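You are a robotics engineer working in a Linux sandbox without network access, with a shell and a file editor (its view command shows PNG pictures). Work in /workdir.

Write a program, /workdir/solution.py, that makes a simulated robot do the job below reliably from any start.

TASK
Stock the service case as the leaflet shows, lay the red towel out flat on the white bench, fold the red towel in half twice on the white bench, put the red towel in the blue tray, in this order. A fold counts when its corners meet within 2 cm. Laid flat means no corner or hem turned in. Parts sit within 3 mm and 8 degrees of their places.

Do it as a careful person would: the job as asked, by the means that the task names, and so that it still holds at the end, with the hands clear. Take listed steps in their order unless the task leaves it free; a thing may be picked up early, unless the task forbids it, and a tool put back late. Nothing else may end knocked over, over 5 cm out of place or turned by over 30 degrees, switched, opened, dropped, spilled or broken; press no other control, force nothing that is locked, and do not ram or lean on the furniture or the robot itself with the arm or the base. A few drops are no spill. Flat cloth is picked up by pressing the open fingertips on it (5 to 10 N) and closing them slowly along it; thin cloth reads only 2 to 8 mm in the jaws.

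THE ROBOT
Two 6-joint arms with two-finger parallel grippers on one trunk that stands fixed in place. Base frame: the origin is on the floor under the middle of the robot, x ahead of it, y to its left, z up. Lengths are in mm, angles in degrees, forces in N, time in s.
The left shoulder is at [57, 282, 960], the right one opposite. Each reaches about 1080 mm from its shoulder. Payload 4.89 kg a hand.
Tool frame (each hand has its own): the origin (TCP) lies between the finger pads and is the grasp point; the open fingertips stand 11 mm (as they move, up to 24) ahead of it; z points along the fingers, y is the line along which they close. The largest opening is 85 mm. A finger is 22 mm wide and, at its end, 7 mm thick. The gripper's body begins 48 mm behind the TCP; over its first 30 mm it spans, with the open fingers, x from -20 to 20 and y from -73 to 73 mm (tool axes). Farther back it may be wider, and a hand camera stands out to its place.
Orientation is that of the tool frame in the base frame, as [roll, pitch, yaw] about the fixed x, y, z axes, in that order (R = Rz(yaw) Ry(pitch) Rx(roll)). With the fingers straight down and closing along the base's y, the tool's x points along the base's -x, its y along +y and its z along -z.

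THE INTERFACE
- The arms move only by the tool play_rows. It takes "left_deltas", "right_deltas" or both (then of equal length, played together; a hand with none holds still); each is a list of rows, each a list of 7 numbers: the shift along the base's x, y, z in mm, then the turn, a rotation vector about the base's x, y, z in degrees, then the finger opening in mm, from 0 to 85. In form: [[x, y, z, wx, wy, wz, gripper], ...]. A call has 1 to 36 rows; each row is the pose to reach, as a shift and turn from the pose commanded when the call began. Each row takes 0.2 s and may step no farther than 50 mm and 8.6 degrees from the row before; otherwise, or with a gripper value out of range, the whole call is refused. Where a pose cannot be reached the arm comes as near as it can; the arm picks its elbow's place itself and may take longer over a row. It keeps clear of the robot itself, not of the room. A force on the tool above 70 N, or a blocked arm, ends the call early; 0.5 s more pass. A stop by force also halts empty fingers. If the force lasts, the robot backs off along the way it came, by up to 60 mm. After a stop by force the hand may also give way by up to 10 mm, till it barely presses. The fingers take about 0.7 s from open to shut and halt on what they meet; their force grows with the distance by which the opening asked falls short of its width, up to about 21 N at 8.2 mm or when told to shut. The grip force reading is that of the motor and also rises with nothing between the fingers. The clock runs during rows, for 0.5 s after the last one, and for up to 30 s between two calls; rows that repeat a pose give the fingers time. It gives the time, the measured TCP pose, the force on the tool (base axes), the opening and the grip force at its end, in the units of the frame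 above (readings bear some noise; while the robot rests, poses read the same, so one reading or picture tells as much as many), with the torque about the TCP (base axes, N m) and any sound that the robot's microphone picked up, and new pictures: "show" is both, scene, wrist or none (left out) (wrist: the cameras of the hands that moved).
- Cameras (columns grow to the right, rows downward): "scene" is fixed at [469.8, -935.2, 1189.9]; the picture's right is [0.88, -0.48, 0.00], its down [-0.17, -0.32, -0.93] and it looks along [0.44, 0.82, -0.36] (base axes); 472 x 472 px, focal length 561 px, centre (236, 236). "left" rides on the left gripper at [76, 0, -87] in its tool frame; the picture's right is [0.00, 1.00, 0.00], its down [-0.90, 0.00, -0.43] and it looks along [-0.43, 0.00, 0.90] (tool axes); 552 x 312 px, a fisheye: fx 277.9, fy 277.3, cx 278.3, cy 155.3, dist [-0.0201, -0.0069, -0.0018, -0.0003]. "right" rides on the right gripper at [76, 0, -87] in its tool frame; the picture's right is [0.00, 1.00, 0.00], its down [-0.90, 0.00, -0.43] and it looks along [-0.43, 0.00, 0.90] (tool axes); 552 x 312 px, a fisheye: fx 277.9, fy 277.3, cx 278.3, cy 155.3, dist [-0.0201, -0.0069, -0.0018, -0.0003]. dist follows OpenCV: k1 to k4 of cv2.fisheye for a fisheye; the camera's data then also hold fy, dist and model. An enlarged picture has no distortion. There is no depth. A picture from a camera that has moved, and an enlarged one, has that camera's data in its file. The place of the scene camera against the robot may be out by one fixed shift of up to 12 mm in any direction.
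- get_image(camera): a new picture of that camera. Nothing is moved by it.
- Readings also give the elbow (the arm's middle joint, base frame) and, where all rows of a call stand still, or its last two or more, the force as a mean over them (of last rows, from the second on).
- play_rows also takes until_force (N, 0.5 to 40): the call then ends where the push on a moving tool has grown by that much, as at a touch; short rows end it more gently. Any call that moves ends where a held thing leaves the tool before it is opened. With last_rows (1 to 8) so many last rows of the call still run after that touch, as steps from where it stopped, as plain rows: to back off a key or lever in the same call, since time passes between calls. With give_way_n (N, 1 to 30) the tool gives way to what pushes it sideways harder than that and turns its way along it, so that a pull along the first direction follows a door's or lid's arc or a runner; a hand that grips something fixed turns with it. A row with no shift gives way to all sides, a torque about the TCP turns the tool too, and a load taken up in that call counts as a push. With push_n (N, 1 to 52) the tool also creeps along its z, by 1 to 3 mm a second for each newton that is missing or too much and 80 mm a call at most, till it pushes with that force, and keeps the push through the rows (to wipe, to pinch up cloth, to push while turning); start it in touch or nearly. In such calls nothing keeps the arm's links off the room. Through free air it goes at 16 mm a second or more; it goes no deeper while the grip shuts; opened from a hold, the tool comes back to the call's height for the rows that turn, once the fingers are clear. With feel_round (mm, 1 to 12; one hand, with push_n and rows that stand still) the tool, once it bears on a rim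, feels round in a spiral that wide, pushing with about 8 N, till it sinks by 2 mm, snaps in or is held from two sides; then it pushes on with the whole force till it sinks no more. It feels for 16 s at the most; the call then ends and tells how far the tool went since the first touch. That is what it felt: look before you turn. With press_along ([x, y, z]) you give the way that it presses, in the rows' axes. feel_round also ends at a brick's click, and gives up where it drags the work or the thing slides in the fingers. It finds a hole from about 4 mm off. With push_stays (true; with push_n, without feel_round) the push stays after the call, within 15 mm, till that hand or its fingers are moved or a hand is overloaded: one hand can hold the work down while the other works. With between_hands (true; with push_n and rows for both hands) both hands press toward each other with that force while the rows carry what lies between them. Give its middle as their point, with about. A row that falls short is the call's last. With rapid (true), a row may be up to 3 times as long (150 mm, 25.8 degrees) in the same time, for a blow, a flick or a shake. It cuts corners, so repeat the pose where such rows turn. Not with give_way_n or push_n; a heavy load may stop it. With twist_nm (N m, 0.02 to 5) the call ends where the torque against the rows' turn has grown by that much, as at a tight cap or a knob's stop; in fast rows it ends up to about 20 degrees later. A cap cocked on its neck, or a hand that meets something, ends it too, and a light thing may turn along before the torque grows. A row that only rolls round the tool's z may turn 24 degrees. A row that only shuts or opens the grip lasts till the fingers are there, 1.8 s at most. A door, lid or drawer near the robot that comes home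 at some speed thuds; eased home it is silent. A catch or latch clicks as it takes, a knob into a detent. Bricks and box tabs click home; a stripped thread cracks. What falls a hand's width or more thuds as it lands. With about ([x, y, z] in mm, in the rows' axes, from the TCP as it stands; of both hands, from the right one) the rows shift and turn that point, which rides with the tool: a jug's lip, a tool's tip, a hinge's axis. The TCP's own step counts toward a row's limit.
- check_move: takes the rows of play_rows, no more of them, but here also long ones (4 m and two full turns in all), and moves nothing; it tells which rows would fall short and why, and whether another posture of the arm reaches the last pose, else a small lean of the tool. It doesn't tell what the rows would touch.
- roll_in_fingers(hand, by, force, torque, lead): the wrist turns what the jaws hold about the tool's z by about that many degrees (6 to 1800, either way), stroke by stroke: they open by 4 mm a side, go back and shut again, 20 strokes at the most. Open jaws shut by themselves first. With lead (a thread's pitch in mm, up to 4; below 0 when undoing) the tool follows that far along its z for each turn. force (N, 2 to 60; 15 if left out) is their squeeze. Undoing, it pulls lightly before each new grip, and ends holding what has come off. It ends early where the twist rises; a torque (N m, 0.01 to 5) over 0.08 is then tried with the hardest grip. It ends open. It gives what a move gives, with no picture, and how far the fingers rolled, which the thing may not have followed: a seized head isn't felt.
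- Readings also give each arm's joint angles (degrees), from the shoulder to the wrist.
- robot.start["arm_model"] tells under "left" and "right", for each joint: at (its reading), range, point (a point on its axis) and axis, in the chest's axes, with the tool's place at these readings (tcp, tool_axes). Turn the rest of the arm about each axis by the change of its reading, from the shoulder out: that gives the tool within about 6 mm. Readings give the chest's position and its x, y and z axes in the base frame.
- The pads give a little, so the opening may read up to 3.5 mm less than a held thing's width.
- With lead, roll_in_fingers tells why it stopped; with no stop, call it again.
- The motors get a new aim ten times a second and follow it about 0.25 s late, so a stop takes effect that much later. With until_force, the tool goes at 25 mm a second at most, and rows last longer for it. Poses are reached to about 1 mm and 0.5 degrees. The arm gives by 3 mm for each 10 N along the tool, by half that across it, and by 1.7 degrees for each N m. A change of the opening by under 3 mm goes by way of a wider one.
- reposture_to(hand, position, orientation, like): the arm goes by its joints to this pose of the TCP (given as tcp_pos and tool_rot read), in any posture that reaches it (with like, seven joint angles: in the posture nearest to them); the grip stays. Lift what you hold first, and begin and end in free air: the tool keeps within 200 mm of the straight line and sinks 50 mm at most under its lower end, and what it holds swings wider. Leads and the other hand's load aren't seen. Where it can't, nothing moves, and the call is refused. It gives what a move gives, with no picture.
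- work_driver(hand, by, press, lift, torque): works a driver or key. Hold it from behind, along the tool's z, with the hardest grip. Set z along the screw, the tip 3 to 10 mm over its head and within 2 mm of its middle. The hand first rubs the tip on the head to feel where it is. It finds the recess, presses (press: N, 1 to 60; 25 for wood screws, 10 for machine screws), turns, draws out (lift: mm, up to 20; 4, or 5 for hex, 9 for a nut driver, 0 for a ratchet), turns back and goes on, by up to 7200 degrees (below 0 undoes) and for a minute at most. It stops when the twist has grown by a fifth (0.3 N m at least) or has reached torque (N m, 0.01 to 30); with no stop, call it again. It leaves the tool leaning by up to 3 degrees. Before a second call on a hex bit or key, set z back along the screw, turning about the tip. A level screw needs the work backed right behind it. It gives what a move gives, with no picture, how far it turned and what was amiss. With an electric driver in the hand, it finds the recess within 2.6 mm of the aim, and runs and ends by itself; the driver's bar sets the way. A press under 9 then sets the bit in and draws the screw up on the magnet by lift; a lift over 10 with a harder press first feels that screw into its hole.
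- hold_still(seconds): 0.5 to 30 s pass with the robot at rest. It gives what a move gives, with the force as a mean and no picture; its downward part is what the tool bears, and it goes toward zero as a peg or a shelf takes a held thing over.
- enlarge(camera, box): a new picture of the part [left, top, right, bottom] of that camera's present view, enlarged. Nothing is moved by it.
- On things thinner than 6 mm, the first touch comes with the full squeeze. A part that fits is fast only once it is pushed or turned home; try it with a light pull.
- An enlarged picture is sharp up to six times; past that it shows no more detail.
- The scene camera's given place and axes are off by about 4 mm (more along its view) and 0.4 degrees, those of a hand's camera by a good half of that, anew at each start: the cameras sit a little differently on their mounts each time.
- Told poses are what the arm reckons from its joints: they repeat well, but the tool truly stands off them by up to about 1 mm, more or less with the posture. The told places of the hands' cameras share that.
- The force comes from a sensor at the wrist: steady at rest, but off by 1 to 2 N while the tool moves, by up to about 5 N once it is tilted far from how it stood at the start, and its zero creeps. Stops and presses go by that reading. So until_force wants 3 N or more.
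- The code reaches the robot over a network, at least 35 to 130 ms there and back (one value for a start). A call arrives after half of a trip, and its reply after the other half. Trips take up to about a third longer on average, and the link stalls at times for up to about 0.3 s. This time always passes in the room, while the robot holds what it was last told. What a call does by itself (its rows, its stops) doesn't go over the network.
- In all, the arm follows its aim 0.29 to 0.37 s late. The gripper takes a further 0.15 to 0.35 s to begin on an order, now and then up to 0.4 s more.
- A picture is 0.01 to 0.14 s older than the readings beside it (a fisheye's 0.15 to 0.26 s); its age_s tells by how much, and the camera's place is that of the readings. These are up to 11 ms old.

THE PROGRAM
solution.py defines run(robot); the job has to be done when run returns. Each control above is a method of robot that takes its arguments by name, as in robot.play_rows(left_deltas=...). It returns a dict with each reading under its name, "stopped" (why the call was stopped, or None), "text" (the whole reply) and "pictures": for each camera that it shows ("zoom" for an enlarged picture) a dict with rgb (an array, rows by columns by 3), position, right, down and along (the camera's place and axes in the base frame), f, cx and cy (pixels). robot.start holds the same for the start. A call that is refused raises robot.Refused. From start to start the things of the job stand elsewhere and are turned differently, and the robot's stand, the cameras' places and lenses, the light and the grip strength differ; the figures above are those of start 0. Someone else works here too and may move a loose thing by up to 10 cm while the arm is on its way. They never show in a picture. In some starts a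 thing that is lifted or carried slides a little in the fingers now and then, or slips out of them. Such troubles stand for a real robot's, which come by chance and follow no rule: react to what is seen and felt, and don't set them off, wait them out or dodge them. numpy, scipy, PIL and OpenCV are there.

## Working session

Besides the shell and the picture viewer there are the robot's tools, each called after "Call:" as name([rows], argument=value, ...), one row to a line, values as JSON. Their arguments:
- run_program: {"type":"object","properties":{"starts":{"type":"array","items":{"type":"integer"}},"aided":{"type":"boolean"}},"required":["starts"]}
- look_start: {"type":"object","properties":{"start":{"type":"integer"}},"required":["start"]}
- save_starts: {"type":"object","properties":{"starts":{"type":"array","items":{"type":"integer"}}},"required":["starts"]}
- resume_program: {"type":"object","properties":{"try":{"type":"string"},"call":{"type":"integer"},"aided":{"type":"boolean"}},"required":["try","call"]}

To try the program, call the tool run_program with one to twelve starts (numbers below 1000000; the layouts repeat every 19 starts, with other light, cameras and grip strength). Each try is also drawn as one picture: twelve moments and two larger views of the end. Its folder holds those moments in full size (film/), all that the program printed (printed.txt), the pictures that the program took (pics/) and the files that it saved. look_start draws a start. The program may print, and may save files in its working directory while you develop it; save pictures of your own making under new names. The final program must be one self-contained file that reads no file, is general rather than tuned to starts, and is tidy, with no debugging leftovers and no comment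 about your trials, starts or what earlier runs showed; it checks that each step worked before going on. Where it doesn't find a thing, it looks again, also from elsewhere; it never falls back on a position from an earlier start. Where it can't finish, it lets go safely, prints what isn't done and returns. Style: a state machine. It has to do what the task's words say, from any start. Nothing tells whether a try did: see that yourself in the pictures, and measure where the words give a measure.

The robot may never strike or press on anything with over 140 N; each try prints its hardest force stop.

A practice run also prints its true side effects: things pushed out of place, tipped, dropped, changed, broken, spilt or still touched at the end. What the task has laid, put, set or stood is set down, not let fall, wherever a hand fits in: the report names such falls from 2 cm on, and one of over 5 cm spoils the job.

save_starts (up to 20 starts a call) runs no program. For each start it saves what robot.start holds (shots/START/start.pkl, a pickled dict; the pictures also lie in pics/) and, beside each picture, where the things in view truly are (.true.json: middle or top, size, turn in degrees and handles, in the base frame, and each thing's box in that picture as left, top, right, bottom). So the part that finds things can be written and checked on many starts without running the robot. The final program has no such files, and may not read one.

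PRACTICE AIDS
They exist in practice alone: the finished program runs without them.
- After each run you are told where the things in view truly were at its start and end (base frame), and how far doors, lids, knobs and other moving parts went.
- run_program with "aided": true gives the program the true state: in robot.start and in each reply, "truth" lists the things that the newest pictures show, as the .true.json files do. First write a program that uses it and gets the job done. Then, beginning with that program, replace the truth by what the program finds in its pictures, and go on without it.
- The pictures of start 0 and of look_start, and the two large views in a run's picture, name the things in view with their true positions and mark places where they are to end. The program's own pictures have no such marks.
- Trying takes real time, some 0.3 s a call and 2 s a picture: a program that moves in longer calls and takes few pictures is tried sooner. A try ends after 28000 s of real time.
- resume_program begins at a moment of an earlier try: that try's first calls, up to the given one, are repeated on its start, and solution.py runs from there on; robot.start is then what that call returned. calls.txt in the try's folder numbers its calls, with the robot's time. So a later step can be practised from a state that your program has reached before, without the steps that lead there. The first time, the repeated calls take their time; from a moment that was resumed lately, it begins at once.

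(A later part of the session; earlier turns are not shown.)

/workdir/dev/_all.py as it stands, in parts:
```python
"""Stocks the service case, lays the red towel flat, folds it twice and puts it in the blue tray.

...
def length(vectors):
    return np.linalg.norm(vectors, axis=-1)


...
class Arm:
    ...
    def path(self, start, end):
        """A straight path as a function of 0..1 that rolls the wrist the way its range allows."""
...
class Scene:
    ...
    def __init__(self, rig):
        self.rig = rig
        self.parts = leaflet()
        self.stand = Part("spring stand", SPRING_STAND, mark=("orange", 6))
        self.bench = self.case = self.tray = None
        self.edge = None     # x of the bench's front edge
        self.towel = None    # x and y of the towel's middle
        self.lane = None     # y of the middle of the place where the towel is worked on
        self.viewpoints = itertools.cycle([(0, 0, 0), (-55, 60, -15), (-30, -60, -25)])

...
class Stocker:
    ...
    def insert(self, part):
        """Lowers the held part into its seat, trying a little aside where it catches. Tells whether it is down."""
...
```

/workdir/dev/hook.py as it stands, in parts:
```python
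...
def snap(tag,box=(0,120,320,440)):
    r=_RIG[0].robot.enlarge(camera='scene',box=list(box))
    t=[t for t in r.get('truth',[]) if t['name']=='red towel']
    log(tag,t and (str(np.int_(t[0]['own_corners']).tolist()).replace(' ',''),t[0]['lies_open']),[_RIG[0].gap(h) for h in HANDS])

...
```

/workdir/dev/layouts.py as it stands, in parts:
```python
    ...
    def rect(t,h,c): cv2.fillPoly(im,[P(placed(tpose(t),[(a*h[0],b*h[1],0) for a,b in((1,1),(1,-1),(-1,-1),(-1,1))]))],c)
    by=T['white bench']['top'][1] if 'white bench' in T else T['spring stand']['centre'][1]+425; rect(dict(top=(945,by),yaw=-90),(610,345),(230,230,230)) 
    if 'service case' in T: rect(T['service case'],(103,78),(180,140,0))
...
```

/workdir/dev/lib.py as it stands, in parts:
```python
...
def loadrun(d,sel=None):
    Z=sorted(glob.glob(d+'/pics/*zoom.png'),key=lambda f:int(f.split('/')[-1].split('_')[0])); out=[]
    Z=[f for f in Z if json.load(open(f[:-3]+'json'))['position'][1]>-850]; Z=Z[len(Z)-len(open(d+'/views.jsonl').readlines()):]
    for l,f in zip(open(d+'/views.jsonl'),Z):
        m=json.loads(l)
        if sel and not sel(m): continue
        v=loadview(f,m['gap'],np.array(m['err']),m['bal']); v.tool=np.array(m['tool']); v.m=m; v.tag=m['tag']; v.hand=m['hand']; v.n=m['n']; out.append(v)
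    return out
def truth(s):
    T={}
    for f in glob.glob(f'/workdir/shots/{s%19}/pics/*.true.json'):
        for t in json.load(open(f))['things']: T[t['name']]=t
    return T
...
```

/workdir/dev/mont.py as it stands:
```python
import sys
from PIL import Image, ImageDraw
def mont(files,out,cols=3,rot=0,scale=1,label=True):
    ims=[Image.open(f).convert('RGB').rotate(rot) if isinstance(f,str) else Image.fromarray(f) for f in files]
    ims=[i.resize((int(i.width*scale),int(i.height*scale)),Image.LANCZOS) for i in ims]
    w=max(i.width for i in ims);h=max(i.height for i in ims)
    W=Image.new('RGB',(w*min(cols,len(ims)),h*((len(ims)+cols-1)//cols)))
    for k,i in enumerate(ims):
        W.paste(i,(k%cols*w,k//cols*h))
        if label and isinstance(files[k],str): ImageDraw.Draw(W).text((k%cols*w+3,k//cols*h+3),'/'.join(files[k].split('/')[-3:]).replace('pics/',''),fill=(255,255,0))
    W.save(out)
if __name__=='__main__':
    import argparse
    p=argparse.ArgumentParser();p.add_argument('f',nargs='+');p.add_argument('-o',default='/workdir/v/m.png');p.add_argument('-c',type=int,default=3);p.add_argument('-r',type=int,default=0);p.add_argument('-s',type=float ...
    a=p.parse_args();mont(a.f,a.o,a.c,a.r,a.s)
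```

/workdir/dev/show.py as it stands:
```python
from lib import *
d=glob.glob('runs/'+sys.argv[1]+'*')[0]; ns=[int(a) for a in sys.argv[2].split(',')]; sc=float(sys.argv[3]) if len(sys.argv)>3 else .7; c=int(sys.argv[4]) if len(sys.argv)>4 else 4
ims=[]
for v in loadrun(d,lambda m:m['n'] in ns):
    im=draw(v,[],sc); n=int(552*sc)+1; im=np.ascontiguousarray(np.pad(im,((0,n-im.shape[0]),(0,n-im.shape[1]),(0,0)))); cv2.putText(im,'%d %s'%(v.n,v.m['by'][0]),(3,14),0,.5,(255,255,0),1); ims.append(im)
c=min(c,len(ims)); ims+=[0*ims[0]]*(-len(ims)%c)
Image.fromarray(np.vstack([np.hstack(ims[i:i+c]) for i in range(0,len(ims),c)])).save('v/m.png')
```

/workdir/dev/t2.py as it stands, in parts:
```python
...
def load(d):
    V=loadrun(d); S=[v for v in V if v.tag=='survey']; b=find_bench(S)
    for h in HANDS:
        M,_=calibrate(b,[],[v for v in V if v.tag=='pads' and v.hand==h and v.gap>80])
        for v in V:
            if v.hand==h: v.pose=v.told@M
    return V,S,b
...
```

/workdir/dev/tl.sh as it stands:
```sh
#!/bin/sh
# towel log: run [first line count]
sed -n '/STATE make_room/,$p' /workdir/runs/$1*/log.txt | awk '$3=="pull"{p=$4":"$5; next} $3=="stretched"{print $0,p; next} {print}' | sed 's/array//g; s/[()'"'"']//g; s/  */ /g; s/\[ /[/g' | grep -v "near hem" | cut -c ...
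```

```bash
cd /workdir && ls runs/034_start46 | head -20; ls runs/034_start46/pics | wc -l; wc -l runs/034_start46/views.jsonl; ls runs/034_start46/pics | tail -4; ls runs/034_start39/pics | wc -l;  wc -l runs/034_start39/views.jsonl; du -sh runs; df -h . | tail -1; dev/tl.sh 034_start39 1 50 170
```

```text
calls.txt
film
film.png
log.txt
pics
printed.txt
solution.py
states.pkl
views.jsonl
416
153 runs/034_start46/views.jsonl
705_zoom.json
705_zoom.png
712_zoom.json
712_zoom.png
334
149 runs/034_start39/views.jsonl
1.6G	runs
/dev/vda        252G  3.0G   79G   4% /
346.5 v118 STATE make_room call 260
354.3 v119 tray 0.62 [1104.5, 301.8], -84
354.3 v119 STATE spread_towel call 263
359.8 v121 look [[713,338,741],[693,201,742],[776,234,776],[816,439,741]], 0.34 [8.5, 7.6]
359.8 v121 tips [[848, 286], 160, 0.18, [861, 378], 187, 0.19, [806, 464], -107, 0.32, [720, 394], -22, 0.09, [667, 371], -90, 0.15, [651, 335], 15, 0.3, [670, 273], -14,
371.3 v121 pinched [[713,338,741],[716,233,741],[775,234,775],[810,412,741]], 0.3 [2.3, 2.3]
400.8 v121 stretched [[664,79,890],[717,-142,1067],[793,17,884],[704,203,1040]], 0.37 [2.3, 2.3] 335.92:1.05
415.6 v122 free [[866, 13], 0.82, [813, 91], 0.07, [697, 203], 0.05]
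428.2 v122 pinched [[821,85,743],[653,-146,741],[823,6,741],[657,203,744]], 0.51 [2.0, 2.3]
439.1 v122 stretched [[695,-132,776],[716,-89,1067],[721,150,1066],[719,154,759]], 0.13 [2.0, 2.3] 238.01:3.85
454.9 v122 STATE spread_towel call 315
458.4 v124 look [[609,-111,741],[952,-104,741],[936,151,741],[616,183,744]], 0.98 [7.9, 7.2]
458.4 v124 STATE smooth_towel call 319
494.4 v126 hang [[973,-119,1094],[986,-108,753],[993,169,751],[973,174,1094]], 0.13 [1.6, 2.0]
503.7 v126 laid [[617,-118,761],[960,-113,743],[963,172,741],[617,175,762]], 0.99 [1.6, 2.0]
512.1 v128 flat [[609,-119,741],[960,-113,743],[963,172,741],[610,177,743]], 0.99 [7.6, 7.6]
512.1 v128 outline 102.61 [347.3 284. 349.9 290.8] [2.3 3.8 2.5 1.2] [0.6 2.1 1.5 0.4] 5.81 [610.4 -114.6 957.7 -109.6 961.4 174.4 611.5 176.1]
512.1 v128 STATE fold_once call 341
555.0 v132 fold {left: [580.8, 178. ], right: [580.8, -117.5]} {left: [621.8, 169. ], right: [616.8, -93.5]}
567.1 v134 folded [[596,-112,747],[606,-117,741],[605,171,741],[605,184,745]], 0.51 [7.6, 7.6]
567.1 v134 outline 52.53 [175.9 292.9 169.5 292.6] [4.4 2.5 0.9 2.1] [0. 0. 0. 0.6] 5.29 [599.7 -108.5 775.5 -114.6 777.1 178.2 607.7 183.9]
567.1 v134 STATE fold_again call 363
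617.5 v138 fold {left: [574.8, 122.2], right: [579.8, -51.1]} {left: [644.8, 120.2], right: [637.8, -52.1]}
629.0 v140 folded [[623,119,748],[613,110,743],[622,120,743],[619,122,741]], 0.26 [7.2, 7.9]
629.0 v140 outline 26.15 [142.5 171.2 144.6 173.5] [3.5 2.4 2.2 3.4] [0. 0. 0. 0.] 0.12 [616. -52.2 758.4 -55.9 765.2 115.2 620.7 121.2]
629.0 v140 STATE fetch_tray call 385
636.8 v141 tray 0.63 [1103.9, 301.6], -84
636.8 v141 tray grasp 16 50 left -1 1
657.1 v142 tray 0.64 [883.8, 28.8], 90
657.1 v142 STATE fill_tray call 396
699.1 v146 over [[947,114,940],[944,104,948],[945,115,939],[944,116,941]], 0.06 [4.0, 4.0]
705.1 v146 down [[823,114,767],[817,104,773],[822,115,766],[820,116,767]], 0.24 [4.0, 4.3]
708.5 v146 in tray [[817,114,751],[808,104,747],[813,116,747],[810,118,745]], 0.27 [18.0, 18.4]
719.4 v147 tray 0.63 [883.7, 28.8], 90
719.4 v147 in tray [-93.8 -74.5] [88.3 76.5] 26500.0
719.4 v147 STATE return_tray call 420
721.5 v148 tray 0.64 [883.7, 28.7], -89
721.5 v148 tray grasp 16 50 left -1 1
740.9 v149 tray 0.62 [1102. , 301.1], -84
740.9 v149 end [[1029,381,751],[1021,370,747],[1025,382,747],[1022,384,745]], 0.27 [85.1, 18.4]
```

```bash
cd /workdir && tail -3 runs/034_start46/calls.txt; grep STATE runs/034_start46/log.txt | tail -2; ls runs/034_start46/pics/*.png | sed 's/.*\///' | tr '\n' ' ' | cut -c1-600; echo; grep -c enlarge runs/034_start46/calls.txt; ls runs/034_start46/pics/*.png | wc -l; grep -c enlarge runs/034_start56/calls.txt; ls runs/034_start56/pics/*.png | wc -l;  ls runs/034_start56/pics/ | tail -3; tail -2 runs/034_start56/calls.txt; head -5 runs/034_start56/calls.txt
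```

```text
661 1138.8 s play_rows
662 1142.7 s play_rows
663 1147.0 s play_rows
1048.6 v149 STATE spread_towel call 616
1098.0 v151 STATE spread_towel call 640
000_left.png 000_right.png 000_scene.png 002_zoom.png 003_zoom.png 004_zoom.png 005_zoom.png 008_zoom.png 009_zoom.png 010_zoom.png 011_zoom.png 013_zoom.png 014_zoom.png 015_zoom.png 016_zoom.png 019_zoom.png 020_zoom.png 021_zoom.png 022_zoom.png 024_zoom.png 025_zoom.png 026_zoom.png 027_zoom.png 029_zoom.png 030_zoom.png 032_zoom.png 033_zoom.png 036_zoom.png 037_zoom.png 038_zoom.png 039_zoom.png 041_zoom.png 042_zoom.png 043_zoom.png 044_zoom.png 047_zoom.png 048_zoom.png 049_zoom.png 050_zoom.png 054_zoom.png 057_zoom.png 063_zoom.png 065_zoom.png 069_zoom.png 070_zoom.png 072_zoom.png 

205
208
298
301
993_zoom.png
999_zoom.json
999_zoom.png
961 1506.9 s play_rows
962 1511.3 s play_rows
1 2.8 s play_rows
2 2.9 s enlarge
3 2.9 s enlarge
4 3.0 s enlarge
5 3.0 s enlarge
```

```bash
cd /workdir; python3 - <<'E'
import sys; sys.path.insert(0,'dev')
from lib import *
for s in range(19):
    T=truth(s)
    parts=[t for n,t in T.items() if n not in('red towel','blue tray','service case','white bench','spring stand') and 'leaflet' not in n and 'centre' in t]
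    tw=T['red towel']; c=lambda n:np.int_(T[n].get('centre',T[n].get('top'))[:2]) if n in T else None
    print(s,'bench',c('white bench'),'case',c('service case'),'tray',c('blue tray'),'towel',c('red towel'),'parts y',int(min(p['centre'][1] for p in parts)),int(max(p['centre'][1] for p in parts)),'x',int(min(p['centre'][0] for p in parts)),int(max(p['centre'][0] for p in parts)), str(np.int_(tw['own_corners']).tolist()).replace(' ','') if 'own_corners' in tw else '')
E
```

```text
0 bench [945  50] case [ 961 -314] tray [1090  406] towel [759 352] parts y -459 -22 x 607 913 [[718,371,741],[713,229,746],[801,264,773],[848,452,741]]
1 bench [945  50] case [ 914 -401] tray [1107  302] towel [751 323] parts y -487 -93 x 648 883 [[713,338,741],[693,201,742],[776,234,776],[816,439,741]]
2 bench [945 -50] case [ 938 -344] tray [995 208] towel [735 224] parts y -537 -157 x 642 786 [[712,249,742],[665,132,741],[698,138,771],[831,353,743]]
3 bench [945 -50] case [ 913 -366] tray [1066  171] towel [745 343] parts y -544 -134 x 640 858 [[707,375,741],[697,231,741],[747,250,771],[821,461,741]]
4 bench [945  50] case [ 973 -327] tray [990 341] towel [744 381] parts y -502 28 x 668 844 [[711,394,741],[708,256,748],[761,292,772],[832,489,741]]
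5 bench [945 150] case [ 927 -224] tray [1109  449] towel [752 443] parts y -362 106 x 654 930 [[726,466,741],[698,340,741],[761,384,756],[822,563,741]]
6 bench [945  50] case [ 967 -349] tray [1097  399] towel [757 378] parts y -487 -62 x 648 904 [[733,397,741],[716,263,745],[772,313,771],[815,507,741]]
7 bench [945 -50] case [ 930 -302] tray [1008  332] towel [752 257] parts y -509 -135 x 655 888 [[727,271,741],[724,138,741],[754,185,769],[822,366,741]]
8 bench [945  50] case [ 956 -264] tray [994 432] towel [717 402] parts y -469 -3 x 616 978 [[696,431,741],[645,311,741],[715,321,767],[818,500,741]]
9 bench [945  50] case [ 943 -306] tray [1051  266] towel [756 342] parts y -449 -75 x 713 898 [[718,364,741],[703,218,751],[777,236,753],[855,437,741]]
10 bench [945 -50] case [ 878 -457] tray [1102  252] towel [755 332] parts y -416 -121 x 643 934 [[727,345,741],[709,214,741],[752,252,777],[826,439,741]]
11 bench [ 945 -100] case [ 928 -350] tray [973 114] towel [722 265] parts y -645 -179 x 675 963 [[701,274,741],[651,168,742],[713,186,763],[831,377,741]]
12 bench None case [ 957 -478] tray [1062  197] towel [746 271] parts y -624 -189 x 645 924 [[718,309,742],[683,166,741],[751,178,763],[823,382,741]]
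13 bench [945  50] case [ 938 -231] tray [1051  384] towel [761 425] parts y -410 -16 x 659 885 [[731,444,741],[691,308,744],[769,327,755],[871,511,741]]
14 bench [945 -50] case [ 929 -284] tray [1068  282] towel [739 311] parts y -564 -151 x 676 934 [[713,345,741],[654,223,742],[705,237,770],[871,393,743]]
15 bench [945 -50] case [ 936 -394] tray [1011  193] towel [740 305] parts y -598 -114 x 643 884 [[712,347,742],[677,198,742],[728,224,777],[815,407,741]]
16 bench [945  50] case [ 923 -286] tray [1088  272] towel [728 368] parts y -469 -34 x 626 791 [[705,397,741],[667,264,741],[725,264,766],[825,468,741]]
17 bench [945  50] case [ 955 -374] tray [1040  411] towel [723 400] parts y -503 -20 x 643 882 [[694,444,741],[657,298,741],[725,301,761],[804,511,741]]
18 bench None case [896 -84] tray [1003  287] towel [749 323] parts y -353 -16 x 652 962 [[725,361,741],[669,236,741],[712,235,773],[846,418,741]]
```

```bash
cd /workdir && python3 - <<'E'
import re
s=open('dev/lib.py').read()
s=s.replace("Z=[f for f in Z if json.load(open(f[:-3]+'json'))['position'][1]>-850];","S=json.load(open(d+'/pics/000_scene.json'))['position'] if os.path.exists(d+'/pics/000_scene.json') else None; Z=[f for f in Z for p in [json.load(open(f[:-3]+'json'))['position']] if (length(np.subtract(p,S))>5 if S else p[1]>-800)];")
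open('dev/lib.py','w').write(s)
E
grep -n "belt" -A12 runs/034_start56/log.txt | sed -n '/grasp belt/,+14p' | head -24 | cut -c1-150; python3 dev/show.py 034_start56 55,56,57,58,59,60 .6 3
```

```text
50:118.7 v55 grasp belt carton right 0 32 9.35 8.82
51-122.8 v56 sight 0.77 [-1.4  0.8] E[-1.4  2.2  2.1] tilt 0.0/0.0 yaw 0
52-127.8 v57 sight 0.94 [ 1.  -0.3] E[-0.3  1.8  2.1] tilt 0.0/0.0 yaw -0
53-129.8 v58 hold 0.85 E[0.1 2.  2.1] tilt 0.3/0.0 yaw 0 H[-2.4 -0.9 22.5]
54-131.5 v58 STATE seat_part call 104
55-135.8 v59 hold 0.18 E[-1.6  0.3  2.2] tilt 0.2/0.0 yaw 0 H[-1.3 -0.7 22.6]
56-135.8 v59 SLID 0.54 E[-1.3 -5.4 13.2] tilt 3.1/0.0 yaw 0
57-135.8 v60 case 0.92 [ 1.2 -0.6  0.6] 742.69
58-138.6 v61 hold 0.6 E[-0.6 -4.9 13.7] tilt 0.2/3.0 yaw 0 H[-1.6  0.2 22.8]
59-138.6 v61 SLID 0.61 E[-0.7 -4.8 13.6] tilt 0.2/3.0 yaw 0
60-138.6 v62 case 0.91 [-0.  -0.3 -0.2] 742.53
61:138.6 v62 aim belt carton 0.76 0.16 4.88 -0.73
62-140.1 v62 peck [0.6 0. ] [ 0.4 -0.4]
63-141.4 v62   down 27.5
64-143.1 v62   push 27.4
151:312.4 v91 grasp belt carton right 0 32 9.38 8.83
152-315.8 v92 sight 0.93 [-0.9 -0.5] E[0.3 2.2 1. ] tilt 0.0/0.0 yaw 0
153-320.9 v93 sight 0.97 [-0.1 -0.2] E[0.2 2.  1. ] tilt 0.0/0.0 yaw 0
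154-322.7 v94 hold 0.85 E[0.3 1.6 1. ] tilt 0.5/0.0 yaw 0 H[ 0.2 -0.5 21.3]
155-324.4 v94 STATE seat_part call 249
156-328.7 v95 hold 0.05 E[-2.1  0.8  7.2] tilt 0.2/0.0 yaw 1 H[ 1.2 -0.9 27.5]
157-328.7 v95 SLID 0.5 E[-2.  -6.1 16.7] tilt 3.0/0.0 yaw 1
158-328.7 v96 case 0.93 [ 1.2 -1.4  1.4] 742.43
159-331.5 v97 hold 0.51 E[-0.9 -5.5 16.3] tilt 0.4/3.0 yaw -0 H[ 1.   0.1 26.9]
```

View /workdir/v/m.png

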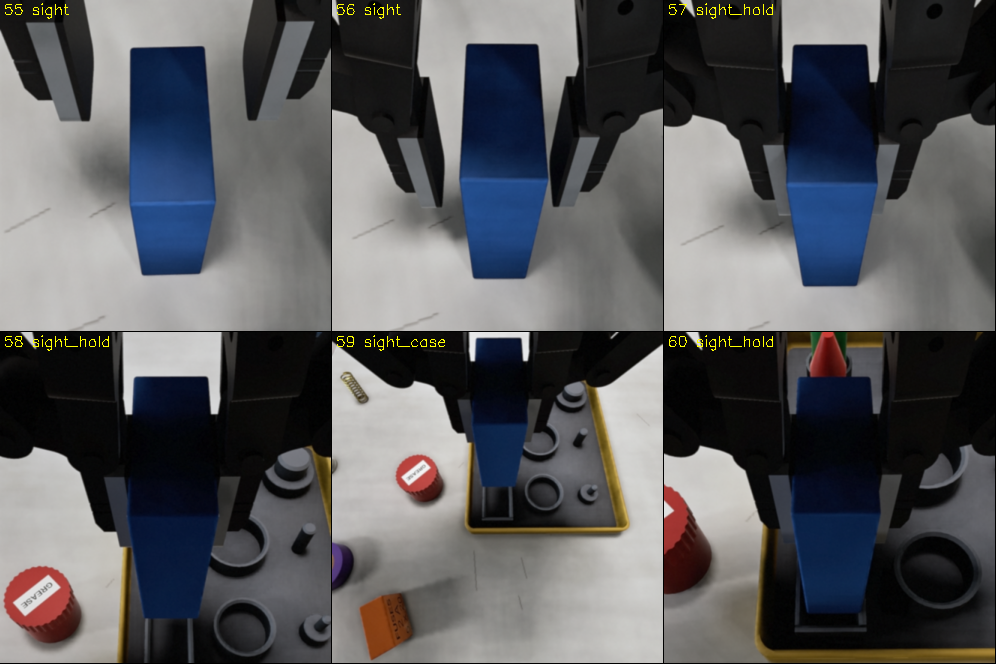

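```bash
cd /workdir && cat src/40_vision.py src/50_finding.py
```

```text
# ---------------------------------------------------------------- seeing

EDGE_BINS = 8
HUES = {"red": (-22, 12, 0.35), "orange": (9, 32, 0.45), "brass": (28, 62, 0.4), "green": (100, 170, 0.3),
        "blue": (195, 240, 0.4), "purple": (242, 300, 0.18)}


def camera_pose(picture):
    pose = shift(*picture["position"])
    pose[:3, :3] = Rotation.from_matrix(np.array([picture["right"], picture["down"], picture["along"]]).T).as_matrix()
    return pose


def white_balance(rgb):
    """Gains that turn the bright, pale part of a picture grey."""
    pixels = np.reshape(rgb, (-1, 3)).astype(float)
    pale = pixels[(np.ptp(pixels, axis=1) < 0.35 * pixels.max(1)) & (pixels.min(1) > np.median(pixels.min(1)))]
    return pale.mean() / pale.mean(0) if len(pale) else np.ones(3)


class View:
    """One undistorted picture and the camera that took it."""

    def __init__(self, picture, hand, tool, gap, mount_error, balance):
        self.rgb = cv2.GaussianBlur(np.asarray(picture["rgb"], np.float32) * np.float32(balance), (0, 0), 1.0)
        self.f, self.centre = picture["f"], np.array([picture["cx"], picture["cy"]]) - 0.5
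        self.told = camera_pose(picture)
        self.pose = self.told @ mount_error
        self.hand, self.tool, self.gap = hand, tool, gap
        self.masks, self.edge_maps = {}, None

    def pixels(self, points):
        """Pixels of points in the camera's own frame."""
        return points[..., :2] / np.maximum(points[..., 2:], 1.0) * self.f + self.centre

    def project(self, points):
        return self.pixels(placed(inverse(self.pose), points))

    def on_plane(self, pixels, z):
        flat = (np.asarray(pixels, float) - self.centre) / self.f
        rays = np.concatenate([flat, np.ones_like(flat[..., :1])], -1) @ self.pose[:3, :3].T
        return self.pose[:3, 3] + rays * (z - self.pose[2, 3]) / np.minimum(rays[..., 2:], -1e-3)

    def frames(self, pixels, margin=3):
        return ((pixels > margin) & (pixels < np.array(self.rgb.shape[1::-1]) - 1 - margin)).all(-1)

    def index(self, pixels):
        whole = np.clip(np.round(pixels), 0, np.array(self.rgb.shape[1::-1]) - 1).astype(int)
        return whole[..., 1], whole[..., 0]

    def shows(self, points, things=(), margin=0.0):
        """Which points are in the picture, hidden neither by the hand nor by things (shape, pose)."""
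        eye = self.pose[:3, 3]
        local, local_eye = placed(inverse(self.tool), points), placed(inverse(self.tool), eye)
        near, far = ray_spans(hand_boxes(self.gap)[:-1] + [[-margin], [margin]], local_eye, local - local_eye)
        shown = self.frames(self.project(points)) & ~((near < far) & (near < 0.99) & (far > 0)).any(0)
        for shape, pose in things:
            shown[shown] = ~shape.hides(placed(inverse(pose), points[shown]), placed(inverse(pose), eye))
        return shown

    def past_hand(self):
        """The pixels that the hand does not cover."""
        if "past hand" not in self.masks:
            height, width = self.rgb.shape[:2]
            flat = (np.stack(np.meshgrid(spaced(0, width, 6), spaced(0, height, 6)), -1) - self.centre) / self.f
            points = placed(self.pose, 400 * np.dstack([flat, np.ones(flat.shape[:2])]))
            free = np.uint8(self.shows(points.reshape(-1, 3), margin=2.0).reshape(flat.shape[:2]))
            self.masks["past hand"] = cv2.resize(cv2.erode(free, None), (width, height)) > 0
        return self.masks["past hand"]

    def mask(self, colour):
        if colour not in self.masks:
            hue, saturation, value = cv2.split(cv2.cvtColor(self.rgb / 255, cv2.COLOR_RGB2HSV))
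            bright = min(np.percentile(value[::4, ::4], 85), 0.75)
            if colour in HUES:
                low, high, least = HUES[colour]
                found = ((hue - low) % 360 < high - low) & (saturation > least) & (saturation * value > 0.025 + 0.04 * bright)
            elif colour == "hole":
                size = int(14 * self.f / 250) | 1
                around = cv2.morphologyEx(value, cv2.MORPH_CLOSE, np.ones((size, size), np.uint8))
                found = (value < 0.72 * around) & (around > 0.42 * bright) & (saturation * value < 0.12)
            else:
                found = {"white": (saturation < 0.3) & (value > 0.3 * bright),
                         "steel": (saturation < 0.4) & (value > 0.22 * bright),
                         "dark": (value < 0.5) & (saturation * value < 0.12),
                         "black": (value < 0.62 * bright) & (saturation * value < 0.12), "any": value >= 0}[colour]
            self.masks[colour] = found
        return self.masks[colour]

    def blobs(self, colour, z, least, most):
        """Middles of the patches of a colour, taken to lie at height z, whose areas are within limits."""
        mask = cv2.morphologyEx(self.mask(colour).astype(np.uint8), cv2.MORPH_CLOSE, np.ones((3, 3), np.uint8))
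        _, _, stats, middles = cv2.connectedComponentsWithStats(mask)
        points = self.on_plane(middles[1:], z)
        areas = stats[1:, cv2.CC_STAT_AREA] * (placed(inverse(self.pose), points)[:, 2] / self.f) ** 2
        return points[(areas > least) & (areas < most) & self.shows(points)]

    def edge_distances(self):
        """For each direction of the edge normal, the distance in quarter pixels to the nearest such edge."""
        if self.edge_maps is None:
            dx, dy = cv2.Sobel(self.rgb, cv2.CV_32F, 1, 0), cv2.Sobel(self.rgb, cv2.CV_32F, 0, 1)
            channel = (dx * dx + dy * dy).argmax(-1)[..., None]
            dx, dy = (np.take_along_axis(d, channel, -1)[..., 0] * 8 for d in (dx, dy))
            grain = max(np.percentile(np.hypot(dx, dy), 40), 28.0)
            edges = cv2.Canny(dx.astype(np.int16), dy.astype(np.int16), 2.5 * grain, 4.5 * grain, L2gradient=True) > 0
            angle = np.degrees(np.arctan2(dy, dx))
            facing = (edges & (np.abs(wrapped(angle - k * 180 / EDGE_BINS, 180)) < 22) for k in range(EDGE_BINS))
            self.edge_maps = np.array([cv2.convertScaleAbs(cv2.distanceTransform(np.uint8(~found), cv2.DIST_L2, 3), alpha=4)
                                       for found in facing])
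        return self.edge_maps

    def outline(self, shape, pose, others=()):
        """The edge points of a shape that this view shows, and their directions, in the shape's frame."""
        points, directions = shape.edges(placed(inverse(pose), self.pose[:3, 3]))
        shown = self.shows(placed(pose, points), [(shape, pose), *others])
        return points[shown], directions[shown]

    def edge_offsets(self, pixels, normals, reach):
        """How far along its normal each pixel is from a clear edge; NaN where there is none."""
        steps = np.arange(-np.ceil(reach) - 1.5, np.ceil(reach) + 1.6, 0.5)
        lines = np.float32(pixels[:, None] + normals[:, None] * steps[:, None])
        profile = cv2.remap(self.rgb, lines[..., 0], lines[..., 1], cv2.INTER_CUBIC, None, cv2.BORDER_REPLICATE)
        slope = length(profile[:, 2:] - profile[:, :-2])
        before, middle, after = slope[:, :-2], slope[:, 1:-1], slope[:, 2:]
        merit = np.sqrt(middle) * ((middle >= before) & (middle > after) & (middle > 2.5))
        merit = merit * np.exp(-(steps[2:-2] / reach) ** 2)
        pick = np.arange(len(pixels)), merit.argmax(1)
        fine = 0.25 * (after[pick] - before[pick]) / np.maximum(2 * middle[pick] - before[pick] - after[pick], 1e-6)
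        return np.where(merit[pick] > 0, steps[2:-2][pick[1]] + fine, np.nan)


def edge_match(shape, pose, shifts, views, slack, others=()):
    """For each shift of the pose, the share of the outline that lies within about slack of an edge."""
    total, count = np.zeros(len(shifts)), 0
    for view in views:
        points, directions = view.outline(shape, pose, others)
        if not len(points):
            continue
        thin = slice(None, None, len(points) // 200 + 1)
        seen = inverse(view.pose) @ pose
        points, ahead = placed(seen, points[thin]), placed(seen, points[thin] + directions[thin])
        along = view.pixels(ahead) - view.pixels(points)
        bins = np.round(np.arctan2(along[:, 0], -along[:, 1]) / np.pi * EDGE_BINS).astype(int) % EDGE_BINS
        pixels = view.pixels(points + (shifts @ view.pose[:3, :3])[:, None])
        distances = view.edge_distances()[(bins, *view.index(pixels))] / 4
        total += np.exp(-(distances / np.hypot(slack * view.f / points[:, 2], 1.3)) ** 2).sum(1)
        count += len(points)
    return total / max(count, 25)


def colour_match(shape, pose, views, others=()):
    """How well the shape's colours agree with the pictures, 0 to 1, each colour counting alike."""
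    hits = {colour: [] for colour in set(shape.colours)}
    points = placed(pose, shape.points)
    for view in views:
        shown = view.shows(points, [(shape, pose), *others])
        for colour, found in hits.items():
            pixels = view.project(points[shown & (shape.colours == colour)])
            cell = 2.5 * shape.step * view.f / length(pose[:3, 3] - view.pose[:3, 3])
            _, evenly = np.unique(np.round(pixels / cell), axis=0, return_index=True)
            found.extend(view.mask(colour)[view.index(pixels[evenly])])
    shares = [np.mean(found) for found in hits.values() if len(found) > 3]
    return float(np.prod(shares) ** (1 / len(shares))) if shares else 0.0


def grid(reach, step):
    line = np.arange(-reach, reach + step / 2, step)
    return np.array([(x, y, 0.0) for x in line for y in line])


def search(shape, guesses, views, reach, step, others=(), plane=np.eye(4)):
    """The best of the guessed poses, each slid in a plane by up to reach. Returns (match, pose)."""
    shifts, best = grid(reach, step) @ plane[:3, :3].T, (-1.0, None)
    for guess in guesses:
        match = edge_match(shape, guess, shifts, views, step, others)
        if match.max() > best[0]:
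            best = match.max(), shift(*shifts[match.argmax()]) @ guess
    return best


def align(scene, spread, reaches=(3.0, 2.0, 1.2, 0.8, 0.6), others=(), start=None):
    """Fits unknowns so that outlines meet the edges in the pictures.

    scene(x) lists (shape, its pose, view, camera pose); spread is how far each unknown is expected to stray.
    """
    spread = np.asarray(spread, float)
    x = np.zeros(len(spread)) if start is None else np.array(start, float)
    for reach in reaches:
        nudged = [scene(x + 0.01 * step) for step in np.eye(len(x))]
        slopes, gaps = [np.zeros((0, len(x)))], [np.zeros(0)]
        for k, (shape, pose, view, camera) in enumerate(scene(x)):
            points, directions = view.outline(shape, pose, others)
            if not len(points):
                continue
            seen = placed(inverse(camera) @ pose, points)
            pixels = view.pixels(seen)
            normals = unit(view.pixels(placed(inverse(camera) @ pose, points + directions)) - pixels)[:, ::-1] * (1, -1)
            window = max(min(reach, 1.2 * shape.step) * view.f / np.median(seen[:, 2]), 1.5)
            offsets = view.edge_offsets(pixels, normals, window)
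            slope = np.stack([((view.pixels(placed(inverse(s[k][3]) @ s[k][1], points)) - pixels) * normals).sum(1)
                              for s in nudged], 1) / 0.01
            slopes.append(slope[~np.isnan(offsets)] / window)
            gaps.append(offsets[~np.isnan(offsets)] / window)
        slope, gap, step = np.vstack(slopes), np.concatenate(gaps), np.zeros(len(x))
        for width in (1.0, 0.6, 0.4, 0.3, 0.3):
            weight = 1 / (1 + ((gap - slope @ step) / width) ** 2) ** 2
            step = np.linalg.solve((slope.T * weight) @ slope + np.diag(spread ** -2),
                                   (slope.T * weight) @ gap - x / spread ** 2)
        x = x + step
    return x


def slid(pose, x):
    """A pose moved by x, y, z and turned about the upright through its origin."""
    return shift(*(pose[:3, 3] + x[:3])) @ turn(z=x[3]) @ shift(*-pose[:3, 3]) @ pose


def refine(shape, pose, views, spread=(10, 10, 0.01, 20), others=(), reaches=(3.0, 2.0, 1.2, 0.8, 0.6)):
    """The exact pose of a thing that stands on the bench."""
    return slid(pose, align(lambda x: [(shape, slid(pose, x), v, v.pose) for v in views], spread, reaches, others))


def likeness(shape, pose, views, others=()):
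    return edge_match(shape, pose, np.zeros((1, 3)), views, 0.6, others)[0] * colour_match(shape, pose, views, others)


# ---------------------------------------------------------------- finding things

class Plan:
    """A level sheet of square cells onto which pictures are laid, as if seen from above."""

    def __init__(self, middle, half, z, cell=2.0):
        self.corner, self.cell = np.asarray(middle[:2], float) - half, cell
        x, y = np.meshgrid(*(np.arange(0, 2 * h, cell) for h in np.broadcast_to(half, 2)))
        self.points = np.dstack([x + self.corner[0], y + self.corner[1], np.full(x.shape, z)])

    def to_bench(self, cells):
        return np.asarray(cells) * self.cell + self.corner

    def to_cells(self, points):
        return (np.asarray(points)[..., :2] - self.corner) / self.cell

    def lay(self, view, image):
        """The image of a view on the sheet, and the cells that the view shows."""
        pixels = np.float32(view.project(self.points))
        return (cv2.remap(np.float32(image), pixels, None, cv2.INTER_LINEAR),
                cv2.remap(np.float32(view.past_hand()), pixels, None, cv2.INTER_NEAREST) > 0)

    def cover(self, views, *colours):
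        """The cells that have one of the colours in most of the views that show them."""
        votes = 0.0
        for view in views:
            found, shown = self.lay(view, np.any([view.mask(colour) for colour in colours], axis=0))
            votes = votes + shown * (found - 0.5)
        return np.uint8(votes > 0)

    def patches(self, cover, least):
        """The outlines of the patches with at least this area."""
        outlines, _ = cv2.findContours(cover, cv2.RETR_EXTERNAL, cv2.CHAIN_APPROX_NONE)
        return [self.to_bench(o[:, 0]) for o in outlines if cv2.contourArea(o) * self.cell ** 2 >= least]


def disc(radius):
    return cv2.getStructuringElement(cv2.MORPH_ELLIPSE, (2 * int(radius) + 1,) * 2)


def on_bench(bench, points, margin=0.0):
    return (np.abs(placed(inverse(bench), points)[..., :2]) < np.subtract(BENCH_HALF, margin)).all(-1)


def find_bench(views):
    """The pose of the bench top, from its front edge and its ends."""
    guess = shift(950, 0, BENCH_HEIGHT)
    for axis, reach in ((0, 120), (1, 260), (0, 12)):
        shifts = np.outer(np.arange(-reach, reach, 2.0), np.eye(3)[axis])
        match = edge_match(BENCH, guess, shifts, views, 3.0)
        guess = shift(*shifts[match.argmax()]) @ guess
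    return refine(BENCH, guess, views, (5, 5, 0.01, 0.001), reaches=(6, 4, 3))


def find_container(shape, colours, bench, views, others=()):
    """Finds the case or the tray by its colours. Returns (likeness, pose)."""
    plan = Plan(bench[:3, 3], BENCH_HALF, bench[2, 3] + 0.6 * shape.height, 3.0)
    cover = cv2.morphologyEx(plan.cover(views, *colours), cv2.MORPH_CLOSE, disc(2))
    half = np.array(shape.pieces[0].half)
    guesses = []
    for yaw in range(0, 180, 6):
        local = np.abs(placed(turn(z=-yaw), Plan((0, 0), 181.5, 0, plan.cell).points + (1.5, 1.5, 0))[..., :2])
        inner, outer = (local < half).all(-1), (local < half + 18).all(-1)
        stencil = inner / inner.sum() - (outer & ~inner) / (outer & ~inner).sum()
        _, fit, _, cell = cv2.minMaxLoc(cv2.filter2D(np.float32(cover), -1, stencil, borderType=cv2.BORDER_REPLICATE))
        guesses.append((fit, yaw, plan.to_bench(cell)))
    fit, yaw, middle = max(guesses, key=lambda guess: guess[0])
    if fit < 0.2:
        return 0.0, None
    middle = shift(*middle, bench[2, 3])
    views = best_views(views, placed(middle @ turn(z=yaw), shape.points[::20]))
    return fit_container(shape, [middle @ turn(z=yaw + flip) for flip in (0, 90, 180, 270)], views, 30, others)


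def fit_container(shape, guesses, views, reach, others=(), rise=0.01):
    """The best fit of the case or the tray near the guesses. Returns (match, pose)."""
    _, pose = search(shape, [guess @ turn(z=d) for guess in guesses for d in range(-6, 7, 2)], views, reach, 2, others)
    pose = refine(shape, pose, views, (10, 10, rise, 20), others)
    return edge_match(shape, pose, np.zeros((1, 3)), views, 1.5, others)[0], pose


def best_views(views, points, count=3):
    def worth(view):
        return view.shows(points).mean() ** 2 * view.f / length(points.mean(0) - view.pose[:3, 3])
    ranked = sorted(views, key=worth, reverse=True)[:count]
    return [view for view in ranked if worth(view) >= 0.5 * worth(ranked[0])]


def calibrate(bench, edge_views, pad_views):
    """The error of a hand camera's mount and of the bench's x, from pictures of its front edge and of the pads."""
    def mount(x):
        return shift(*x[:3]) @ turn(*x[3:6])

    def scene(x, views):
        return [(pads, view.tool @ turn(y=90), view, view.told @ mount(x)) for view in pad_views] + [
            (BENCH, shift(x=x[6]) @ bench, view, view.told @ mount(x)) for view in views]

    pads = pad_sides(WIDE_OPEN + 0.1)
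    layers = [grid(8, 0.8) + (0, 0, z) for z in range(-10, 11, 2)]
    match = [sum(edge_match(pads, view.tool @ turn(y=90), -errors @ view.told[:3, :3].T, [view], 0.7) for view in pad_views)
             for errors in layers]
    x = np.r_[np.vstack(layers)[np.argmax(match)], 0, 0, 0, 0]
    x = align(lambda x: scene(x, []), [9, 9, 9, 0.01, 0.01, 0.3, 1], (1.2, 0.8, 0.6), start=x)
    x = align(lambda x: scene(x, edge_views), [9, 9, 9, 0.3, 0.3, 0.3, 20], (12, 6, 3, 1.5, 1, 0.7), start=x)
    return mount(x), x[6]


def upright_guesses(part, spot):
    return [shift(*spot) @ turn(z=yaw) for yaw in np.arange(0, max(part.period, 1), 10)]


def fit_part(part, guesses, views, reach, others=()):
    """The best fit of a part near the guesses. Returns (likeness, pose)."""
    _, pose = search(part.shape, guesses, views, reach, 2.0, others)
    _, pose = search(part.shape, [slid(pose, (0, 0, 0, yaw)) for yaw in range(-6, 7, 3)], views, 2.1, 0.7, others)
    pose = refine(part.shape, pose, views, others=others, reaches=(1.5, 1.0, 0.7, 0.5))
    return likeness(part.shape, pose, views, others), pose


def spots(part, bench, views):
    """Places on the bench where the views show a patch of the part's colour."""
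    colour, height = part.mark
    found = []
    for view in views:
        for point in view.blobs(colour, bench[2, 3] + height, *((6, 90) if colour == "hole" else (40, 9000))):
            if on_bench(bench, point, -15) and all(length(point[:2] - other[:2]) > 9 for other in found):
                found.append(np.append(point[:2], bench[2, 3]))
    return found
```

```bash
cd /workdir && cat src/30_shapes.py
```

```text
# ---------------------------------------------------------------- the things

def spaced(low, high, step):
    count = max(int(round((high - low) / step)), 1)
    return low + (np.arange(count) + 0.5) * (high - low) / count


def ring(radius, step):
    angles = spaced(0, 2 * np.pi, min(step / radius, 0.5))
    return np.c_[np.cos(angles), np.sin(angles), 0 * angles]


@dataclass
class Round:
    """An upright cylinder or blunt cone, maybe bored through."""
    colour: str
    bottom: float
    top: float
    radius: float
    top_radius: float = None
    bore: float = 0.0
    at: tuple = (0.0, 0.0)
    footed: bool = True

    def __post_init__(self):
        self.top_radius = self.top_radius or self.radius
        self.origin = np.append(self.at, 0.0)

    def radius_at(self, z):
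        return np.interp(z, [self.bottom, self.top], [self.radius, self.top_radius])

    def depth(self, points):
        r, z = length(points[..., :2] - self.at), points[..., 2]
        depth = np.minimum(self.radius_at(z) - r, np.minimum(z - self.bottom, self.top - z))
        return np.minimum(depth, r - self.bore) if self.bore else depth

    def edges(self, eye, step):
        rims = [(self.top_radius, self.top), (self.bore, self.top), (self.radius * self.footed, self.bottom)]
        for radius, z in rims:
            if radius:
                out = ring(radius, step)
                yield self.origin + radius * out + z * UP, np.cross(UP, out)
        taper = (self.top_radius - self.radius) / (self.top - self.bottom)
        cosine = (self.radius + taper * (eye[2] - self.bottom)) / max(length(eye[:2] - self.at), 1e-6)
        if abs(cosine) < 0.9:
            foreshortening = length(unit(eye - self.origin)[:2])
            z = spaced(self.bottom, self.top, step / foreshortening)[:, None]
            for side in (1, -1):
                out = np.append(heading(bearing(eye[:2] - self.at) + side * np.degrees(np.arccos(cosine))), 0)
                yield self.origin + self.radius_at(z) * out + z * UP, unit(taper * out + UP) + 0 * z

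    def skin(self, step):
        for z in spaced(self.bottom, self.top, step):
            yield self.origin + self.radius_at(z) * ring(self.radius_at(z), step) + z * UP
        for outer, z in ((self.top_radius, self.top), (self.radius, self.bottom)):
            for radius in spaced(self.bore, outer, step):
                yield self.origin + radius * ring(radius, step) + z * UP


@dataclass
class Block:
    """An upright box with blunt corners, or only its four walls."""
    colour: str
    bottom: float
    top: float
    half: tuple
    wall: float = 0.0
    at: tuple = (0.0, 0.0)
    footed: bool = True
    corner: float = 0.5

    def depth(self, points):
        inward, z = (self.half - np.abs(points[..., :2] - self.at)).min(-1), points[..., 2]
        depth = np.minimum(inward, np.minimum(z - self.bottom, self.top - z))
        return np.minimum(depth, self.wall - inward) if self.wall else depth

    def frame(self, inset, z, step):
        for axis, side in itertools.product((0, 1), (1, -1)):
            reach = self.half[axis] - max(inset, self.corner)
            along = spaced(-reach, reach, step)[:, None]
            middle = np.append(self.at, z) + side * (self.half[1 - axis] - inset) * np.eye(3)[1 - axis]
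            yield middle + along * np.eye(3)[axis], np.eye(3)[axis] + 0 * along

    def edges(self, eye, step):
        yield from self.frame(0, self.top, step)
        if self.wall:
            yield from self.frame(self.wall, self.top, step)
        if self.footed:
            yield from self.frame(0, self.bottom, step)
            z = spaced(self.bottom, self.top, step / max(length(unit(eye)[:2]), 0.1))[:, None]
            for signs in itertools.product((1, -1), repeat=2):
                yield np.append(np.multiply(signs, self.half) + self.at, 0) + z * UP, UP + 0 * z

    def skin(self, step):
        levels = [(0, z) for z in spaced(self.bottom, self.top, step)]
        levels += itertools.product(spaced(0, self.wall or min(self.half), step), (self.top, self.bottom))
        for inset, z in levels:
            yield from (points for points, _ in self.frame(inset, z, step))


class Shape:
    """A rigid thing made of Rounds and Blocks; its origin is the middle of its foot."""

    def __init__(self, *pieces, step=1.5):
        self.pieces, self.step = pieces, step
        skins = [np.vstack(list(piece.skin(2.5 * step))) for piece in pieces]
        points = np.vstack(skins)
        outside = self.depth(points) < 0.1
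        self.points = points[outside]
        self.colours = np.repeat([piece.colour for piece in pieces], [len(s) for s in skins])[outside]
        self.height = max(piece.top for piece in pieces)
        self.size = length(np.ptp(self.points, axis=0))

    def depth(self, points):
        return np.max([piece.depth(points) for piece in self.pieces], axis=0)

    def hides(self, points, eye):
        """Which points, given in the shape's frame, the shape hides from the eye."""
        rays = unit(eye - points)
        box = np.array([[self.points.min(0), self.points.max(0)]])
        near, far = (t[0] for t in ray_spans(box, points, rays))
        near = np.maximum(near, 0)
        hidden = far > near
        steps = near[hidden, None] + (far - near)[hidden, None] * np.linspace(0.01, 1, 30) ** 1.5
        hidden[hidden] = (self.depth(points[hidden, None] + rays[hidden, None] * steps[..., None]) > 0.1).any(1)
        return hidden

    def edges(self, eye):
        lines = [line for piece in self.pieces for line in piece.edges(eye, self.step)]
        return np.vstack([line[0] for line in lines]), np.vstack([line[1] for line in lines])


def ray_spans(boxes, starts, rays):
    """Where each ray enters and leaves each box."""
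    spans = (boxes[:, :, None] - starts) / np.where(np.abs(rays) < 1e-9, 1e-9, rays)
    return spans.min(1).max(-1), spans.max(1).min(-1)


@dataclass(eq=False)
class Part:
    name: str
    shape: Shape
    seat: tuple = None        # where its foot belongs in the case
    mark: tuple = None        # the colour to spot it by, and that colour's height
    grip_heights: tuple = ()  # of the fingertips over its foot
    period: float = 0.0       # the turn after which it looks the same; 0 if any
    boxy: bool = False
    pose: np.ndarray = None   # where it stands; None while that is not known
    seated: bool = False

    @property
    def entry(self):
        """The height of the peg or the rim that it meets first; the pegs are in the case's front row."""
        return PEG_TOP if self.seat[1] < 0 else CASE_RIM


CASE_FLOOR, CASE_SHOULDER, CASE_RIM, PEG_TOP = 5.0, 17.0, 22.0, 32.0
COLUMN, ROW = 64.0, 47.0


def leaflet():
    """The parts in the order of the leaflet's steps, with their seats as it shows them from above."""
    return [
        Part("swab tube", Shape(Round("green", 0, 71, 9.5), Round("white", 71, 82, 10)),
             (COLUMN, ROW, CASE_FLOOR), ("green", 35), (28, 57)),
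        Part("rod oil bottle", Shape(Round("white", 0, 47, 13), Round("white", 47, 54, 13, 6.8, footed=False),
                                     Round("red", 54, 63, 6.5), Round("red", 63, 76, 6.5, 1.8, footed=False)),
             (0, ROW, CASE_FLOOR), ("red", 63), (21, 31)),
        Part("belt carton", Shape(Block("blue", 0, 70, (25, 11))),
             (-COLUMN, ROW, CASE_FLOOR), ("blue", 40), (32, 43, 52), 180, True),
        Part("fuse carton", Shape(Block("orange", 0, 40, (18, 9))),
             (COLUMN, 0, CASE_FLOOR), ("orange", 22), (19, 25), 180, True),
        Part("grease pot", Shape(Round("red", 0, 26, 19), Round("red", 26, 37, 19.8),
                                 Block("white", 37, 37.2, (14, 6), footed=False)),
             (0, 0, CASE_FLOOR), ("red", 20), (19,), 180),
        Part("spare feed motor", Shape(Round("steel", 0, 44, 15.4), Round("dark", 44, 47, 15.4),
                                       Round("brass", 51, 58, 6)),
             (-COLUMN, 0, CASE_FLOOR), ("brass", 55), (20, 32)),
        Part("small tape roll", Shape(Round("purple", 0, 19, 21.5, bore=14.2), Round("any", 0, 19, 14.2, bore=12.7)),
             (COLUMN, -ROW, CASE_SHOULDER), ("purple", 12), (2.5, 7)),
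        Part("idler spring", Shape(Round("brass", 0, 41.5, 7.1, bore=5.6)),
             (0, -ROW, CASE_FLOOR), ("brass", 21), (14, 24)),
        Part("flanged idler", Shape(Round("white", 0, 3, 13, bore=3.5), Round("white", 3, 15, 10.5, bore=3.5),
                                    Round("white", 15, 18, 13, bore=3.5)),
             (-COLUMN, -ROW, CASE_SHOULDER), ("hole", 18), (1.5,)),
    ]


def cup(column, row, bore):
    return Round("dark", CASE_FLOOR, 21, bore + 2.6, bore=bore, at=(column * COLUMN, row * ROW), footed=False)


def bay(column, row, half):
    return Block("dark", CASE_FLOOR, 21, tuple(np.add(half, 2.8)), 2.8, (column * COLUMN, row * ROW), False, 3)


def peg(column, top, radius):
    return Round("dark", CASE_FLOOR, top, radius, at=(column * COLUMN, -ROW), footed=False)


CASE = Shape(Block("brass", 0, CASE_RIM, (103, 78), 3, footed=False, corner=10),
             cup(1, 1, 10.3), cup(0, 1, 13.8), cup(0, 0, 19.8), cup(-1, 0, 16.3),
             bay(-1, 1, (25.7, 11.7)), bay(1, 0, (18.7, 9.7)),
             peg(1, CASE_SHOULDER, 19), peg(1, 31, 12.1), peg(0, 32, 4.6), peg(-1, CASE_SHOULDER, 8.8), peg(-1, 31, 3),
             step=3.0)
SPRING_STAND = Shape(Round("orange", 0, 6, 16), Round("any", 6, 17, 4, footed=False))
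TRAY = Shape(Block("blue", 0, 30, (115, 95), 4, footed=False, corner=14), step=5.0)
BENCH_HALF = (345.0, 610.0)
BENCH = Shape(Block("any", -30, 0, BENCH_HALF, footed=False), step=10.0)
BENCH_HEIGHT = 740.0


def pad_sides(gap):
    """The bright side faces of the two finger pads, in the tool frame turned by 90 degrees about its y."""
    return Shape(*(Block("any", 10, 11, (16.9, 2.55), at=(19.35 - fingertip(gap), side * (gap / 2 + 4.18)),
                         footed=False, corner=1) for side in (1, -1)), step=0.8)
```

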